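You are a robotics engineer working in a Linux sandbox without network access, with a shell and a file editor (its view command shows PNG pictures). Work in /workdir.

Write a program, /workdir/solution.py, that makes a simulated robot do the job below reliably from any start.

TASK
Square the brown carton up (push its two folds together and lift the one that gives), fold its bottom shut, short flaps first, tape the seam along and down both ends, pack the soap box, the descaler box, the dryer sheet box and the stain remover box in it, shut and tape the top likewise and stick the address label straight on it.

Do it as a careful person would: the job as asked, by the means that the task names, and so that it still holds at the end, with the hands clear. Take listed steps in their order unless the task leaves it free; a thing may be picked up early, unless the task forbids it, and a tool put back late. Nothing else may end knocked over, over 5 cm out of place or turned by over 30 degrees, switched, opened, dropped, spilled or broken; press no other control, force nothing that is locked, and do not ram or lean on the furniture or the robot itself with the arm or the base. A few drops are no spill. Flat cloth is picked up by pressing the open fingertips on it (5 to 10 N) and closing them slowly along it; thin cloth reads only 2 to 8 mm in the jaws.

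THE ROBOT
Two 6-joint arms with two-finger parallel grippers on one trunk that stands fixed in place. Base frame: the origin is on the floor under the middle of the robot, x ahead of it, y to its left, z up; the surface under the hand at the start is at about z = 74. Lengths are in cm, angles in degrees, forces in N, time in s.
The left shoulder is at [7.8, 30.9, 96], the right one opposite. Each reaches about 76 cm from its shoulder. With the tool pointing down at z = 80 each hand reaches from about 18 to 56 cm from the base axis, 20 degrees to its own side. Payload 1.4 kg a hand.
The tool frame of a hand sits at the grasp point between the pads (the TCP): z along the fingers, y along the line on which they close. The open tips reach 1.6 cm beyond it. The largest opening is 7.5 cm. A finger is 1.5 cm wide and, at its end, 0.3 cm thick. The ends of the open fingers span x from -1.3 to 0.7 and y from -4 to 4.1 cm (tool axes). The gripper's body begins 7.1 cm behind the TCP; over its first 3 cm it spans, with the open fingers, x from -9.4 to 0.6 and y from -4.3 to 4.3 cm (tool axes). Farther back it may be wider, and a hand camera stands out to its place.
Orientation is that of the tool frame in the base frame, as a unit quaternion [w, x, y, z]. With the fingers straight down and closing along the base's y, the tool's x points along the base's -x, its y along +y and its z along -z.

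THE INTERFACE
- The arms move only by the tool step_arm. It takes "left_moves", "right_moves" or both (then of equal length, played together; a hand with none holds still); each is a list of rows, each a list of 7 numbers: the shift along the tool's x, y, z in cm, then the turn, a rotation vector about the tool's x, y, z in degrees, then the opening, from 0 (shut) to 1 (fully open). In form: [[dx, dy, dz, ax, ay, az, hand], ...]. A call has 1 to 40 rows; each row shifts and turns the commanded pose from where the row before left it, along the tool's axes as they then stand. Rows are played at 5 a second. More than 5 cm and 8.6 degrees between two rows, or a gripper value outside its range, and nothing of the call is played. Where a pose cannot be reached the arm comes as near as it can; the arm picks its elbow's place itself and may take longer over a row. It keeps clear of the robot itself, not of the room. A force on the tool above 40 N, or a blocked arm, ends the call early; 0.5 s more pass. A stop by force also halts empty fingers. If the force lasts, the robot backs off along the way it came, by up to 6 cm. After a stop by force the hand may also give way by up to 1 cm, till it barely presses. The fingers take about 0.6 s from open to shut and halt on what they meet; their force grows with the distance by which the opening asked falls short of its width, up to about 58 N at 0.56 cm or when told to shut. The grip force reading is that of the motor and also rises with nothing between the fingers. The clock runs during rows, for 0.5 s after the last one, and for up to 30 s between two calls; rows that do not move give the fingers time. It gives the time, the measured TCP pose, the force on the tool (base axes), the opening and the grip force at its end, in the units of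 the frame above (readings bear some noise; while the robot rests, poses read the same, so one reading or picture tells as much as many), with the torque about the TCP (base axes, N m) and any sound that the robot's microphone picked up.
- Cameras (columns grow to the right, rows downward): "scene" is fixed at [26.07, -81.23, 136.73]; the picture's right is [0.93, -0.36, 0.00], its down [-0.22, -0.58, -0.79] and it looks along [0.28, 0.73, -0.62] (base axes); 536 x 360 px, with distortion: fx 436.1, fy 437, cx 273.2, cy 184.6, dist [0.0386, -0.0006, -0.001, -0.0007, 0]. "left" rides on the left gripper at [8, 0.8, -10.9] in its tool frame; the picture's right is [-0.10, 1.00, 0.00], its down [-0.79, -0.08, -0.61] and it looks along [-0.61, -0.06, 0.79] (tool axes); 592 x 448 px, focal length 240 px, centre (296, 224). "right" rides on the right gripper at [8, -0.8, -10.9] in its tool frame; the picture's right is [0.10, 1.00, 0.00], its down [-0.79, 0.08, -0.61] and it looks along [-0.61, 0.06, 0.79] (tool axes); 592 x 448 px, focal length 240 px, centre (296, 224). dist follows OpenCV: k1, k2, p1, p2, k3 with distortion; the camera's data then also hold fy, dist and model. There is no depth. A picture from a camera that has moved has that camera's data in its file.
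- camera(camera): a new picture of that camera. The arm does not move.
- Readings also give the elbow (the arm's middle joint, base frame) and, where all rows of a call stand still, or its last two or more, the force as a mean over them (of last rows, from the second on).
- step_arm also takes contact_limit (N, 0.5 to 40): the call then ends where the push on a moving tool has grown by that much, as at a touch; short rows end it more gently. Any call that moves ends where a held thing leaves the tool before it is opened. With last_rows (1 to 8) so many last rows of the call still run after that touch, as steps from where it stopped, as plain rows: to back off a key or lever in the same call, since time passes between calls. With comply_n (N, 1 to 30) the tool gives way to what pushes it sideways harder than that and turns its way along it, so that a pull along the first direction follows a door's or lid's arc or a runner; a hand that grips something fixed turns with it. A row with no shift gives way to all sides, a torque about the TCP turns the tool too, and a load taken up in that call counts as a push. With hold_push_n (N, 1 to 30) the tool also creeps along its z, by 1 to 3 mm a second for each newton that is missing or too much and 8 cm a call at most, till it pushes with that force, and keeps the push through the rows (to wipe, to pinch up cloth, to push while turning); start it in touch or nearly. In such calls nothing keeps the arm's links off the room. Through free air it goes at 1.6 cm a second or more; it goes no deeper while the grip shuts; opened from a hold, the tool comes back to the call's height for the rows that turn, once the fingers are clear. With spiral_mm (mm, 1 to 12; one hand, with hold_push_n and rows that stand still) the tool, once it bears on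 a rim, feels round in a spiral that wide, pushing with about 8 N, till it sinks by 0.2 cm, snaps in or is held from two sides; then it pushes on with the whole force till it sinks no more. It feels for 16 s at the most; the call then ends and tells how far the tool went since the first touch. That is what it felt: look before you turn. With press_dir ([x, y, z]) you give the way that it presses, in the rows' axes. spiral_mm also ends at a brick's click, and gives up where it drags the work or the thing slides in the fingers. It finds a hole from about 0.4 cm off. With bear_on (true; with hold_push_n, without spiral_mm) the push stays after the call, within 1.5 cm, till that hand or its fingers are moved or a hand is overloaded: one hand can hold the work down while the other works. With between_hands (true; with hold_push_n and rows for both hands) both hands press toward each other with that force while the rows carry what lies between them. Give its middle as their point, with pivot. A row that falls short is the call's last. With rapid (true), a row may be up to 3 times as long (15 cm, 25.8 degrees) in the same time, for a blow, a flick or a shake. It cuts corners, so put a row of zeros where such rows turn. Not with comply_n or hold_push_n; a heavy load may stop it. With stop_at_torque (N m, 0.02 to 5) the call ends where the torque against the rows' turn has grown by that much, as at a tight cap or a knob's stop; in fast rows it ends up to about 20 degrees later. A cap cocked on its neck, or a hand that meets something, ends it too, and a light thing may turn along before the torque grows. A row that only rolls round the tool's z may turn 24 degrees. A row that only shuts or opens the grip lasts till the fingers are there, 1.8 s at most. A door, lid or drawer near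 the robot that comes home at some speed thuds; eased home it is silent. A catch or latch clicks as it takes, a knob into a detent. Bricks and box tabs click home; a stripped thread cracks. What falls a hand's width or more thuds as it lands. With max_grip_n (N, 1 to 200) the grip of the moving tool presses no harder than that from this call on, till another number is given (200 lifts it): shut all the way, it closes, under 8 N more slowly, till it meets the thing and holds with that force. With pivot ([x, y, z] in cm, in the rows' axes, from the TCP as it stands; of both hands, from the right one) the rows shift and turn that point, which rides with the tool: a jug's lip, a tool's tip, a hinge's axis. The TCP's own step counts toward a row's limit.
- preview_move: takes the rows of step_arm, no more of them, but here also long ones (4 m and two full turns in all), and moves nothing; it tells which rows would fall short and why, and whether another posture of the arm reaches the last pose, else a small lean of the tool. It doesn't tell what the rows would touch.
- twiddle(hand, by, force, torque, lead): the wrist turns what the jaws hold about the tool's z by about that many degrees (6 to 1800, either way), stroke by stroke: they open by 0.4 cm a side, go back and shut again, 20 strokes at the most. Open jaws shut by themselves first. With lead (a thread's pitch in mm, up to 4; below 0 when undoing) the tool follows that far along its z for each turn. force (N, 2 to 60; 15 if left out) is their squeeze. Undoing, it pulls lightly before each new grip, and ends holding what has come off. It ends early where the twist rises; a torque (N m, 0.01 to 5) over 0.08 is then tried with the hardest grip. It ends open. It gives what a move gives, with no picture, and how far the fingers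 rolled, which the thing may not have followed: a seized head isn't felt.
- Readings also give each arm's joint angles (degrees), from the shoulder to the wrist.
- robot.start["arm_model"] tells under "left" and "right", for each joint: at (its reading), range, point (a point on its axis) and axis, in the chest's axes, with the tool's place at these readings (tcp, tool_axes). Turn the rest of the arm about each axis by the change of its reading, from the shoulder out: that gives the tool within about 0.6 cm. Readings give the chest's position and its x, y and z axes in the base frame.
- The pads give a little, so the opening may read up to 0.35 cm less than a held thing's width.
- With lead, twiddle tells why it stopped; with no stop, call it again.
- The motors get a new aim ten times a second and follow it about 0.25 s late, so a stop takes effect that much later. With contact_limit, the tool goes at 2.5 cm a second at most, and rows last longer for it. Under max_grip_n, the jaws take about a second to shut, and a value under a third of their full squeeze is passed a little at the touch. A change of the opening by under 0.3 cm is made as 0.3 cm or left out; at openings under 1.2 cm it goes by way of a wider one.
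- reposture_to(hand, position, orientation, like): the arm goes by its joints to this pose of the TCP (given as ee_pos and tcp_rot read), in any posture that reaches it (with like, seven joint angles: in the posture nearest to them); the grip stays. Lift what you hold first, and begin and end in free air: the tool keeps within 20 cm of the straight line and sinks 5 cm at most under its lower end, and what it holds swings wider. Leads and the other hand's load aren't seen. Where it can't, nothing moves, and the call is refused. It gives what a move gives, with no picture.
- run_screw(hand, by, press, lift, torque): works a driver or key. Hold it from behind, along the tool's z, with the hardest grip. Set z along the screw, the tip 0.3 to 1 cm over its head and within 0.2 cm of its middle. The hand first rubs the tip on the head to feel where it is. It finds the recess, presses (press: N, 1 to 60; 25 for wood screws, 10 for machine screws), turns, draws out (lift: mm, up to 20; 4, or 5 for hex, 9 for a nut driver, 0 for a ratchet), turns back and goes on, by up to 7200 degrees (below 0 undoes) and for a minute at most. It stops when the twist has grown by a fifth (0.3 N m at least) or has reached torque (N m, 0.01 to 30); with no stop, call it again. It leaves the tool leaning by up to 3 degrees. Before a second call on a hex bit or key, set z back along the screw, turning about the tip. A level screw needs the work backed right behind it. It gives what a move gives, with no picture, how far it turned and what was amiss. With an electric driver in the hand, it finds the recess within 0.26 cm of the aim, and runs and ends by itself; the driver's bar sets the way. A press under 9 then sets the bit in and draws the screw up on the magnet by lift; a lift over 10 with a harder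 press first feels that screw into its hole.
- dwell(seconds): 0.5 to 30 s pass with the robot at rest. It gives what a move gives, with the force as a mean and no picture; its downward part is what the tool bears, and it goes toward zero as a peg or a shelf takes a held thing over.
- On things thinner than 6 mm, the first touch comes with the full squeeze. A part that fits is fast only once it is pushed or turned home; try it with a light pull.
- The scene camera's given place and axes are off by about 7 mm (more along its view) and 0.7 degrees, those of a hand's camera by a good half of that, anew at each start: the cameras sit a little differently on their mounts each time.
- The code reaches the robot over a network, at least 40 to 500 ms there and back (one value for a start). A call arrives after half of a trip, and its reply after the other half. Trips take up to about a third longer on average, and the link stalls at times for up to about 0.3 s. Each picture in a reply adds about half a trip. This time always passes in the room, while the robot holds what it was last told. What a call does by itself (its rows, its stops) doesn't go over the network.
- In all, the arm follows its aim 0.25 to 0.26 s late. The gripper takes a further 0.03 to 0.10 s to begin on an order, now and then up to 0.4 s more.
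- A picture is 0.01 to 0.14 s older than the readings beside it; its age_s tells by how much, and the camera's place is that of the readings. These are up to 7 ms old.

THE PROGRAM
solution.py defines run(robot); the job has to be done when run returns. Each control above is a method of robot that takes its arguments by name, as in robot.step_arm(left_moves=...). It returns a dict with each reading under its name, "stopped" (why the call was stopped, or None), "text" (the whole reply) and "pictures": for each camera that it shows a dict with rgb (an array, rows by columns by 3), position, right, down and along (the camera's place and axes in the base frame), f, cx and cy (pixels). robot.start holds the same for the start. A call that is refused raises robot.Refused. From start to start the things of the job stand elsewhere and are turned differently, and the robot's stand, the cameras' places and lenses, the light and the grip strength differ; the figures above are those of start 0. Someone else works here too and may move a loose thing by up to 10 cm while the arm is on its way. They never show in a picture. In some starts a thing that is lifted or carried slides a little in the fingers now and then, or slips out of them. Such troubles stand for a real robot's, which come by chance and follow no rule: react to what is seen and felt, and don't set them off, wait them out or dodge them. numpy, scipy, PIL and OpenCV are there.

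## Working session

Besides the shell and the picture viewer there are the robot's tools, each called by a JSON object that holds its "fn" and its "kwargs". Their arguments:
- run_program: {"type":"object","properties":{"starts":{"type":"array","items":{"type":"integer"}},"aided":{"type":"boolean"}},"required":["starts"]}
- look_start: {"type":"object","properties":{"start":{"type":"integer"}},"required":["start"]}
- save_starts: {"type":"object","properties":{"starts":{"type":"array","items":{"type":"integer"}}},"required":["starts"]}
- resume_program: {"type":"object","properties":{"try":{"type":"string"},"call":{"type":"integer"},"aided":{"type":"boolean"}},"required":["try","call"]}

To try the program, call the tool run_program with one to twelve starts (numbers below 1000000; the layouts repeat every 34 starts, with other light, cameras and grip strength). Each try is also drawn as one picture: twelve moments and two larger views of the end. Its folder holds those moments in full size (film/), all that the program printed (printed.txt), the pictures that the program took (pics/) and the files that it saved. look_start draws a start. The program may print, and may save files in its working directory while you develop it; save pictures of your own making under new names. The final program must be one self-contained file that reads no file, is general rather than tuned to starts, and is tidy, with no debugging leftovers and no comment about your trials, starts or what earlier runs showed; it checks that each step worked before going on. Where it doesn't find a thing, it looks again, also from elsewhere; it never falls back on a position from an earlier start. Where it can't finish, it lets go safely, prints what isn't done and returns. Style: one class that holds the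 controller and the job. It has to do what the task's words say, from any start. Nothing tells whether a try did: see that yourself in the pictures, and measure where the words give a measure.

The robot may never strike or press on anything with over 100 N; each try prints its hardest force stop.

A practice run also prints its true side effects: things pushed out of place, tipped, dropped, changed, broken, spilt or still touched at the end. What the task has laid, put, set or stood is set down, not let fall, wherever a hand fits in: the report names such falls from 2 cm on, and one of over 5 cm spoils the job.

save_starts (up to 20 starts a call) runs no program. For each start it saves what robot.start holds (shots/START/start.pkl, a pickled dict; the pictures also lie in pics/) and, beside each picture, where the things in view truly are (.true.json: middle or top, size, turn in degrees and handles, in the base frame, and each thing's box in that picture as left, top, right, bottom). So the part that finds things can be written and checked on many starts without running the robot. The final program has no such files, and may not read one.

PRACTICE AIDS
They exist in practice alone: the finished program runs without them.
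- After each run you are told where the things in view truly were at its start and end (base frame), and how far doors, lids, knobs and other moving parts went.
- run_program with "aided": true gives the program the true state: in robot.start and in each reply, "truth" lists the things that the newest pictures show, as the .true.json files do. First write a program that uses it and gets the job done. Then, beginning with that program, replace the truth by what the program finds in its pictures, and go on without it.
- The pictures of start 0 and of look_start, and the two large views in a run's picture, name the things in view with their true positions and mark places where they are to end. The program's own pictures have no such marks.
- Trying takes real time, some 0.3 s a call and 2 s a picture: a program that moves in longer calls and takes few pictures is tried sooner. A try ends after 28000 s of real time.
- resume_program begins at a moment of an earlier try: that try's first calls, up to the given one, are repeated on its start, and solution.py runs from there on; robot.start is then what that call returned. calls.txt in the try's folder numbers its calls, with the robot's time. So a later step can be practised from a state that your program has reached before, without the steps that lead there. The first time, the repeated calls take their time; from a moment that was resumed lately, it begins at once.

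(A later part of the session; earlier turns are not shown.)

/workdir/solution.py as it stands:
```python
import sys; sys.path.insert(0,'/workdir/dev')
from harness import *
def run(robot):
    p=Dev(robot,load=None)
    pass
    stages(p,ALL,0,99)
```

```bash
cd /workdir && ls && wc -l src/*.py && cat dev/stub.sh
```

```text
dev
pics
runs
shots
solution.py
src
src_073
src_074
src_075
src_077
src_079
start0
tmp
tools_mont.py
   157 src/a_base.py
    40 src/b_things.py
   192 src/b_vision.py
   232 src/c_control.py
   325 src/d_vision.py
  1032 src/e_job.py
  1978 total
#!/bin/bash
# dev/stub.sh [RUN_startK stage[2] [last_stage_index] [extra python]] : writes the dev solution.py, prints the call to resume from
cd /workdir
if [ -z "$1" ] || [ "$1" = "-" ]; then LOAD=None; FROM=0; else
LOAD="'/workdir/runs/$1/$2.pkl'"; grep "CKPT $2 " runs/$1/log.txt
FROM=$(python3 -c "
A=['survey','clear_space','square_up','bring_to_work_spot','stand_up','fold_flaps','turn_for_taping','fold_near_flap','shut_far_flap','tape','turn_over','pack','fold_flaps2','turn_for_taping2','fold_near_flap2','shut_far_flap2','tape2','take_label','stick_label','return_gun']
print(A.index('${5:-$2}'))"); fi
cat > solution.py <<Q
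import sys; sys.path.insert(0,'/workdir/dev')
from harness import *
def run(robot):
    p=Dev(robot,load=$LOAD)
    ${4:-pass}
    stages(p,ALL,$FROM,${3:-99})
Q
```

```bash
cd /workdir && cp -r src src_082 && dev/stub.sh - && python dev/build.py && cat solution.py && cat dev/sum.sh dev/out.sh && sed -n 1,330p src/e_job.py
```

```text
import sys; sys.path.insert(0,'/workdir/dev')
from harness import *
def run(robot):
    p=Dev(robot,load=None)
    pass
    stages(p,ALL,0,99)
#!/bin/bash
# dev/sum.sh RUN : stage starts, troubles and stops of every start of a run
for d in /workdir/runs/$1_start*; do echo "--- ${d##*/}"; python3 - $d <<'Q'
import sys,re
n=0;o=[]
for l in open(sys.argv[1]+'/log.txt'):
    l=re.sub(r' +',' ',l.strip())
    if l.startswith('#'):
        n=int(l.split()[0][1:])
        m=re.search(r"'stopped': '(.*?)[:(]? *(\(the read|$)",l)
        if m: o.append(f"\n  #{n} {l.split()[1][:40]} STOP {l.split('stopped in')[-1][:70]}\n")
    elif l.startswith('=='): o.append(f'{l[3:]}@{n}')
    elif re.match(r'FAILED|TROUBLE|tape \[|lies',l): o.append(f'\n  #{n} {l[:110]}\n')
print(re.sub(r'\n \n','\n',' '.join(o)))
Q
done
#!/bin/bash
# dev/out.sh RUN_startK from to : compact log between two call numbers
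cd /workdir/runs; python3 - "$@" <<'P'
import sys,re
a=int(sys.argv[2]) if len(sys.argv)>2 else 0; b=int(sys.argv[3]) if len(sys.argv)>3 else 9999; n=0
L=open(sys.argv[1]+'/log.txt').read().split('\n')
if a<0: a=max(int(l.split()[0][1:]) for l in L if l.startswith('#'))+a
for l in L:
    if l.startswith('#'):
        n=int(l.split()[0][1:]); w=l.split(' '); fs=[f for f in w[1].split('/') if not f.startswith(('grip','go:'))]
        w[1]='/'.join(['T' if fs[0].startswith('travel') else fs[0]]+([fs[1].split(':')[0]] if len(fs)>1 and fs[0].startswith(('travel','carry','fold:','roll')) else [])); l=' '.join(w)
        if re.search('T/(look_round|go_and_look)',l) and '!!' not in l and '{' not in l: continue
        l=re.sub(r' uz-?[01]\b','',l); l=re.sub(r' w-?(0|1|89|90|91)\b','',l); l=re.sub(r'\[ +','[',l); l=re.sub(r' +',' ',l)
    if a<=n<=b and not l.startswith('CKPT'): print(l[:260])
P

    # ------------------------------------------------------------------ the carton's state

    def choose_spot(self):
        """Where the carton is worked on: in reach of both hands, on the table and clear of the gun."""
        self.spot = (np.clip(self.table_edge + 12, 41, 45), np.clip(self.gun[1] + 19.5, -21, -16))
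        self.taping_spot = (min(self.spot[0] + 1, 44), self.spot[1])
        self.lying_spot = (np.clip(self.table_edge + 21, 43.5, 46), -16)
        self.folding_spot = (max(self.table_edge + 9.2, 39), max(self.table_edge - 43, -13), FOLD_YAW)

    def set_carton(self, centre=None, axes=None, skew=None, upper=None, lower=None):
        """Note the carton's pose, its skew from square and the flap angles at its two ends."""
        for name, value in (('centre', centre), ('axes', axes), ('skew', skew), ('upper', upper), ('lower', lower)):
            if value is not None:
                setattr(self, name, value)
        high, low = (HALF_HIGH + 0.3 + FLAP * max(0, cos(min(flaps))) for flaps in (self.upper, self.lower))
        half = vec(HALF_LONG + 0.2 + HALF_SHORT * abs(sin(self.skew)), HALF_SHORT * cos(self.skew) + 0.3, (high + low) / 2)
        self.obstacles['carton'] = (self.centre + self.axes[:, 2] * (high - low) / 2, self.axes, half)

    def at(self, u, v, w):
        """A point of the carton, measured from the middle between the upper short flaps' hinges."""
        return self.centre + self.axes @ vec(u + v * sin(self.skew), v * cos(self.skew), w + SHORT_HINGE)

    def choose(self, hand, options, poses, ignore=(), room=1.5):
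        """Of the (cost, option) pairs, the best one whose poses (tip, axes, opening) are in reach and clear."""
        best, best_cost = None, np.inf
        for cost, option in sorted(options, key=lambda pair: pair[0]):
            trouble = 0
            for p, axes, opening in poses(option):
                q, margin = self.posture(hand, p, axes)
                gap = self.clearance(hand, q, opening, ignore) if margin > 2 else -np.inf
                trouble = max(trouble, 0.015 * max(0, 18 - margin)**2 + 3 * max(0, room - gap)**2)
                if cost + trouble >= best_cost:
                    break
            else:
                best, best_cost = option, cost + trouble
        self.chosen_cost = best_cost
        return best

    def need(self, hand, *choice, **how):
        option = self.choose(hand, *choice, **how)
        if option is None:
            raise RuntimeError(f'the place is out of the {hand} hand\'s reach')
        return option

    # ------------------------------------------------------------------ squaring up

    def square_up(self):
        for spread in (1.45, 1.0, 1.9, 0.6, 1.45, 2.3):
            if self.open_tube(spread):
                return
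            self.find_flat_carton()
            self.clear_space()
        raise RuntimeError('the folds did not give')

    def open_tube(self, spread):
        """Push the folds together, lift the right one and bend the creases past square."""
        frame, left_fold = self.fold_frame()

        def place(x, y, z):
            return left_fold + frame @ vec(x, y, z)

        options = [(0.1 * abs(x) + 0.04 * abs(tilt - 35) + 0.05 * abs(ahead), (x, rot(X, -tilt) @ down(0, ahead)))
                   for x in (0, -1.5, 1.5, -3, 3) for tilt in (35, 28, 42) for ahead in (0, 10, -10)]
        x, left_tool = self.need(LEFT, options, lambda o: [(place(o[0], y, 0.3), frame @ o[1], 0) for y in (0, 1.5)], ('carton', 'table', 'arm'))
        options = [(0.1 * ahead + 0.3 * (25 - tilt), rot(X, tilt) @ down(0, ahead)) for tilt in (25, 20, 15) for ahead in (0, 8, 16, 24, 32)]
        right_tool = self.need(RIGHT, options, lambda tool: [(place(x / 2, y, z), frame @ tool, 0.2) for y, z in ((-38, 6), (-37, 1), (-24, 16))],
                               ('carton', 'table', 'arm'), 0.5)
        corner = TIP + (spread / 2 + 0.3) * Y
        seam = (spread + 0.6) * right_tool[2, 1]

        def left(y, force):
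            return pushing(LEFT, place(x, y, 0.2), frame @ left_tool, frame @ force)

        def right(y, z, force):
            p, axes = pushing(RIGHT, place(x / 2, y, z), frame @ right_tool, frame @ force, point=corner)
            return p + axes @ (TIP - corner), axes

        self.travel(RIGHT, place(x / 2, -37.7, 6), frame @ right_tool, spread / 7.5, corner)
        self.travel(LEFT, place(x, 1.5, 6), frame @ left_tool, 0)
        planned = left_fold
        if not self.glance(LEFT, RIGHT):
            return False
        self.set_carton(skew=FLAT_SKEW)
        frame, left_fold = self.fold_frame()
        if norm(left_fold - planned) > 3:
            return False
        self.move([left(1.5, Z), left(1.5, -6 * Z)], [right(-37.7, seam + 1, ZERO), right(-37.7, seam, -6 * Z)], step=1, wait=1)
        self.feel_table(LEFT)
        self.feel_table(RIGHT)
        self.move([left(0, -2 * Y - 5 * Z), left(0, -10 * Y - 4 * Z)],
                  [right(-35.8, seam, 2 * Y - 4 * Z), right(-35.4, seam, 10 * Y - 3 * Z)], step=0.6, wait=2)
        start, contact = frame.T @ (self.tip(LEFT) - left_fold), frame.T @ (self.tip(RIGHT, corner) - left_fold)

        def arc(angle, force, radius=15):
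            p = contact + vec(0, 15 - radius * cos(angle), radius * sin(angle) - 15 * sin(2))
            return p[1], p[2], force * (start - p) * vec(0, 1, 1) / norm(start - p)

        # Each stage: the angles with their forces, and the distance of the tips below which one has slipped.
        for steps, least in (([], 33.3), ([(2, 27)], 32), ([(6, 27), (12, 27)], 31.5), ([(20, 22), (32, 15)], 30.5)):
            moved = not steps or self.move([left(start[1], (2 - force) * Y - 4 * Z) for _, force in steps], [right(*arc(*s)) for s in steps], step=1, wait=2)
            self.trace(f'span {norm(self.tip(RIGHT, corner) - self.tip(LEFT)):.1f}')
            if not moved or norm(self.tip(RIGHT, corner) - self.tip(LEFT)) < least:
                self.leave_folds()
                return False
        steps = [(45, 8), (60, 4), (75, 2), (90, 1), (105, 1), (118, 1)]
        self.move([left(start[1], -force * Y - 3 * Z) for _, force in steps], [right(*arc(a, f, 14.5)) for a, f in steps], step=1.2, wait=1)
        aside = self.need(LEFT, [(0.1 * back, place(x - back, 14, 12)) for back in (0, 4, 8, 12, 16)],
                          lambda p: [(p, frame @ left_tool, 0)], ('carton', 'arm'))
        self.move(left=[(place(x, 5, 6), frame @ left_tool), (aside, None)])
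        self.move(right=[right(*arc(a, 0, 14)[:2], -3 * Z) for a in (126, 134, 140)], step=1, wait=10)
        self.move(right=[right(*arc(a, 0, radius)) for a, radius in ((130, 14.5), (118, 14.8), (106, 15.2), (94, 16), (78, 17.5), (55, 19))], step=1.5)
        self.set_carton(place(0, -11, HALF_SHORT), skew=6)
        self.see_carton(skews=(0, -12, 12, 24))
        return True

    def fold_frame(self):
        """Axes of the flat carton, y towards its left fold, and the middle of that fold."""
        frame = rot(Z, heading(self.axes[:, 0]) - 90)
        return frame, vec(*self.centre[:2], TABLE) + sum(CREASES) * frame[:, 1]

    def leave_folds(self):
        outward = self.axes[:, 0]
        self.move(*[[(self.tip(hand) + side * outward + rise * Z, self.pose(hand)[1]) for rise in (0, 8)]
                    for hand, side in ((LEFT, 1), (RIGHT, -1))], step=1.5)

    def bring_to_work_spot(self):
        """Slide the lying tube, held low between the fingertips, to the free part of the table."""
        yaw, foot = heading(self.axes[:, 0]), HALF_SHORT * sin(self.skew)
        start, goal = vec(*self.centre[:2], TABLE + 1.6) + self.axes[:, 0] * foot, vec(*self.lying_spot, TABLE + 1.6)
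        if norm(goal - start) > 2.5 or abs(yaw - FOLD_YAW) > 5:
            self.carry([(start + (goal - start) * t, yaw + (FOLD_YAW - yaw) * t, 0, 5) for t in (0, 0.33, 0.67, 1)], self.skew)
            self.set_carton(vec(goal[0], goal[1] - foot, self.centre[2]), rot(Z, FOLD_YAW) @ rot(X, -90))
            self.see_carton(skews=(0, -12, 12))

    def stand_up(self):
        """Lift the lying tube by its upper bottom flap and stand it on its other end."""
        frame = rot(Z, heading(self.axes[:, 0]) - 90)
        reach = HALF_HIGH + FLAP
        pivot = vec(*self.centre[:2], TABLE) + frame @ vec(reach, -1, 0)
        edge = vec(-2 * reach, 0, 2 * HALF_SHORT * cos(self.skew) - 0.2)

        def tool(pitch):
            return frame @ rot(Y, pitch - 90) @ down(90, 33)

        def scoop(pitch):
            opening = 1 - pitch / 50
            return (pivot + frame @ (rot(Y, pitch) @ edge + rot(Y, 45) @ vec(3.7, 0, 3.75 * opening)), tool(45), opening)

        first = scoop(0)[0] - 1.2 * Z
        self.travel(RIGHT, first + vec(-8, -1.5, 3.5), tool(45), 1)
        self.reach(RIGHT, (first + vec(-5.5, -1, 2.5),), (first,))
        self.move(right=[scoop(pitch) for pitch in range(5, 46, 5)], step=2, wait=1)
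        self.grip(RIGHT, 0)
        if not 0.15 < self.gap(RIGHT) < 0.6:
            raise RuntimeError('the flap was missed')
        held = scoop(45)[0]
        self.set_carton(vec(self.folding_spot[0], -13, TABLE + reach), rot(Z, FOLD_YAW))
        end = self.at(CREASES[1] * sin(self.skew) - 1, -7.5, 4)
        self.move(right=[(held + vec(-3, 0, 2), tool(53)), (end + vec(-2, 0, 3.5), tool(75)),
                         (end + 1.2 * Z, self.axes @ rot(X, -4) @ down(0, 33))], step=1.5, turn=4, wait=1)
        self.move(right=(end, None), step=1, wait=1)
        self.leave_far_flap()
        self.see_carton()

    # ------------------------------------------------------------------ folding

    def fold(self, hand, hinge, inward, tool, end, hold, force=2.5, ease=11, angle=0):
        """Push a flap over with the fingertips, following it round, while the other hand holds the carton.

        tool(angle) gives the hand's axes and its place along the hinge, hold(angle) the other hand's
        place, axes and moment. Easing off now and then lets a flap that rubs square the tube.
        Returns the angle reached.
        """
        other, along, radius, pad = OTHER[hand], np.cross(Z, inward), 5.9, 0.5
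        eased = stalls = radial_fix = side_fix = 0
        hold_fix = ZERO

        def ray(a):
            return inward * sin(a) + Z * cos(a)

        def aim(a, push):
            p = hinge + ray(a) * radius - ray(a + 90) * pad + along * side
            goal, r = pushing(hand, p, axes, push, max_lag=12)
            return p, (goal + ray(a) * radial_fix + along * side_fix, r, 0)

        while angle < end - 4:
            target = min(end, angle + (10 if angle < 30 else 18))
            axes, side = tool(target)
            push = force * ray((angle + target) / 2 + 90)
            p, goal = aim(target, push)
            held, held_axes, moment = hold(target)
            reaction = -push * vec(1, 1, 0)
            p_other, r_other = pushing(other, held, held_axes, reaction - 2 * Z * (angle > 30), np.cross(p - held, reaction) + moment)
            ways = {hand: goal, other: (p_other + hold_fix, r_other, 0)}
            if not self.move(**ways, step=1.2, turn=5, wait=1):
                force -= 3
            drift = (self.tip(other) - held) * vec(1, 1, 0)
            hold_fix = hold_fix - 0.6 * drift
            d = self.tip(hand) - hinge - drift
            found_radius = np.sqrt(max(1, (d @ inward)**2 + d[2]**2 - pad**2))
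            found = heading((d[2], d @ inward)) + heading((found_radius, pad))
            force = np.clip(force + 2 * np.radians(target - found) * radius, 0, 12 if found < 55 else 16)
            radial_fix = np.clip(radial_fix + 0.6 * (radius - found_radius), -1.5, 1.5)
            side_fix += 0.5 * (side - d @ along)
            self.trace(f'fold t{target:.0f} a{found:.0f} r{found_radius:.1f} f{force:.1f}')
            stalls = stalls + 1 if found < angle + 3 else 0
            angle = max(found, 0)
            if found_radius < 3.6:
                return 0
            if stalls >= (5 if angle < end - 12 else 2):
                break
            if force > ease and angle > max(30, eased + 8):
                eased, force = angle, force - 2
                self.move(**{**ways, hand: aim(angle, 2 * inward)[1]}, step=2, wait=2)
        return angle

    def far_flap_grip(self, angle, u=7.3):
        """Where the left hand pinches the far flap, near its left end."""
        flap = self.axes @ rot(X, -angle)
        return self.at(0, -7.5, 0.35) + flap @ vec(u, -0.15, 4), flap @ down(180, 75)

    def far_flap_angle(self):
        normal = self.axes.T @ self.pose(LEFT)[1][:, 1]
        return wrap(-heading(normal[1:]), 180)

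    def pinch_far_flap(self):
        """Take the far flap with the right hand and bring the carton to where its flaps are folded."""
        for attempt in range(3):
            p, axes = self.at(-5, -7.5, 3.3), self.axes @ down(0, 33)
            self.travel(RIGHT, p - 7 * axes[:, 2], self.axes @ rot(X, -18) @ down(0, 33), 0.7)
            self.reach(RIGHT, (p, axes))
            self.grip(RIGHT, 0, max_grip_n=200)
            if 0.15 < self.gap(RIGHT) < 0.6:
                break
            self.leave_far_flap()
            self.see_carton()
        else:
            raise RuntimeError('the far flap was missed')
        x, y, yaw = self.folding_spot
        self.set_carton(vec(x, y, self.centre[2]) + rot(Z, yaw) @ X * CREASES[1] * sin(self.skew), rot(Z, yaw))
        # The open tube hangs just clear of the table, so that it is free to square itself.
        p = self.at(-5, -7.5, 3.3 + 0.3 * (self.lower != SHUT))
        axes = self.axes @ down(0, 33)
        self.reach(RIGHT, (p, axes), step=1, free=X + Y)
        self.move(right=(p - 0.3 * self.axes[:, 1], axes), step=1, wait=1)
        self.see_carton([LEFT])

    def leave_far_flap(self):
        self.grip(RIGHT, 0.6)
        self.move(right=(self.tip(RIGHT) - 7 * self.pose(RIGHT)[1][:, 2], self.axes @ rot(X, -18) @ down(0, 33)))

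    def crease_left_flap(self):
        """Pinch the left flap and roll it inwards, which also squares the open tube."""
        skew, hinge = self.skew, self.at(CREASES[0], 0, 0)

        def grip(angle, back=0, tilt=None):
            flap = self.axes @ rot(Z, -skew * max(0, 1 - angle / 25)) @ rot(Y, -angle)
            axes = flap @ down(-90, tilt or outward)
            return hinge + flap @ vec(0.15, 6.5 - (tilt or outward) / 4, 4.7) - back * axes[:, 2], axes

        outward = self.need(RIGHT, [(0.5 * (tilt - 28), tilt) for tilt in (28, 32, 36, 42)],
                            lambda tilt: [(*grip(self.upper[0], 5, tilt), 0.6)], ('carton', 'arm'))
        self.travel(RIGHT, *grip(self.upper[0], 5), 0.6)
        self.reach(RIGHT, grip(self.upper[0]))
        self.grip(RIGHT, 0, max_grip_n=200)
        if 0.15 < self.gap(RIGHT) < 0.6:
            self.move(right=[pushing(RIGHT, *grip(angle), -2.5 * Z, -self.axes[:, 1] * min(2 * angle, 35))
                             for angle in np.linspace(self.upper[0], 53, 6)[1:]], step=1, turn=3, wait=4)
            self.move(right=grip(26))
            self.set_carton(skew=np.clip(skew, -4, 4), upper=(24, 0, 0, 0))
        self.grip(RIGHT, 0.4)
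        self.move(right=grip(self.upper[0], 5.5))
        self.see_carton()

    def fold_left_flap(self):
        """Push the left flap over close to the far wall, which the right hand holds."""
        lever, skew = 1.9, self.skew
        held, g = (*self.aim(RIGHT)[:2], ZERO), self.axes

        def tool(a):
            return g @ down(200, np.interp(a, (25, 70), (52, 33))), np.interp(a, (58, 90), (7.5 - lever, 3.2))

        self.travel(LEFT, self.at(17, lever - 6, 7), tool(0)[0], 0)
        self.move(left=pushing(LEFT, self.at(11.3, lever - 7.5, 5.9), tool(0)[0], -g[:, 0]), step=1.2, wait=1)
        self.set_carton(self.centre + g @ vec(-sin(skew), 1 - cos(skew), 0) * CREASES[1], skew=0)
        if self.fold(LEFT, self.at(HALF_LONG, 0, 0), -g[:, 0], tool, 125, lambda a: held) > 100:
            self.move(left=(None, None), wait=110)
            self.move(left=[(self.at(7, 1, 3), tool(0)[0]), (self.at(15, 0, 7), None)], right=held[:2])
            self.reach(RIGHT, (held[0] - 0.3 * Z * (self.lower != SHUT), held[1]), step=1)
            self.set_carton(upper=(66, 0, 0, 0))
            return True
        self.move(left=[(self.tip(LEFT) + 3 * g[:, 0] + Z, tool(0)[0]), (self.at(17, -3, 7), None)], right=held[:2])
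        self.leave_far_flap()
        self.see_carton(skews=(0, -12, 12, 24))
        return False

    def fold_flaps(self):
        """Fold the short flaps, then crease the long ones over them."""
        for attempt in range(3):
            if self.lower != SHUT or attempt:
                self.crease_left_flap()
            self.pinch_far_flap()
            if self.fold_left_flap():
                break
        else:
            raise RuntimeError('the left flap stuck')
        self.hand_over_far_flap()
        self.fold_right_flap()
        self.fold_far_flap()

    def hand_over_far_flap(self):
        """The left hand takes the far flap, which frees the right one for the right flap."""
        g, held = self.axes, self.tip(RIGHT)
        self.move(left=(*self.far_flap_grip(0, 15), 0.6))
        self.reach(LEFT, self.far_flap_grip(0, 12.5), self.far_flap_grip(0), step=2)
        self.move(left=(None, None, 0), right=(None, None, 0.5), wait=3, max_grip_n=200)
        self.move(right=[(held + g @ vec(-1, 0, 2.5), g @ down(-15, 30)), (held + g @ vec(-3, 0, 5.5), g @ down(-35, 35)),
                         (self.at(-15, -4, 9), g @ down(-35, 50), 0)])

    def hold_far_flap(self):
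        """See to it that the left hand pinches the far flap."""
        for attempt in range(4):
            if 0.15 < self.gap(LEFT) < 0.6:
                return
            self.grip(LEFT, 0.4)
            self.move(left=(self.tip(LEFT) - 7 * self.pose(LEFT)[1][:, 2], None))
            self.see_carton()
            angle = self.upper[2]
            self.travel(LEFT, *self.far_flap_grip(angle, 15), 0.5)
```

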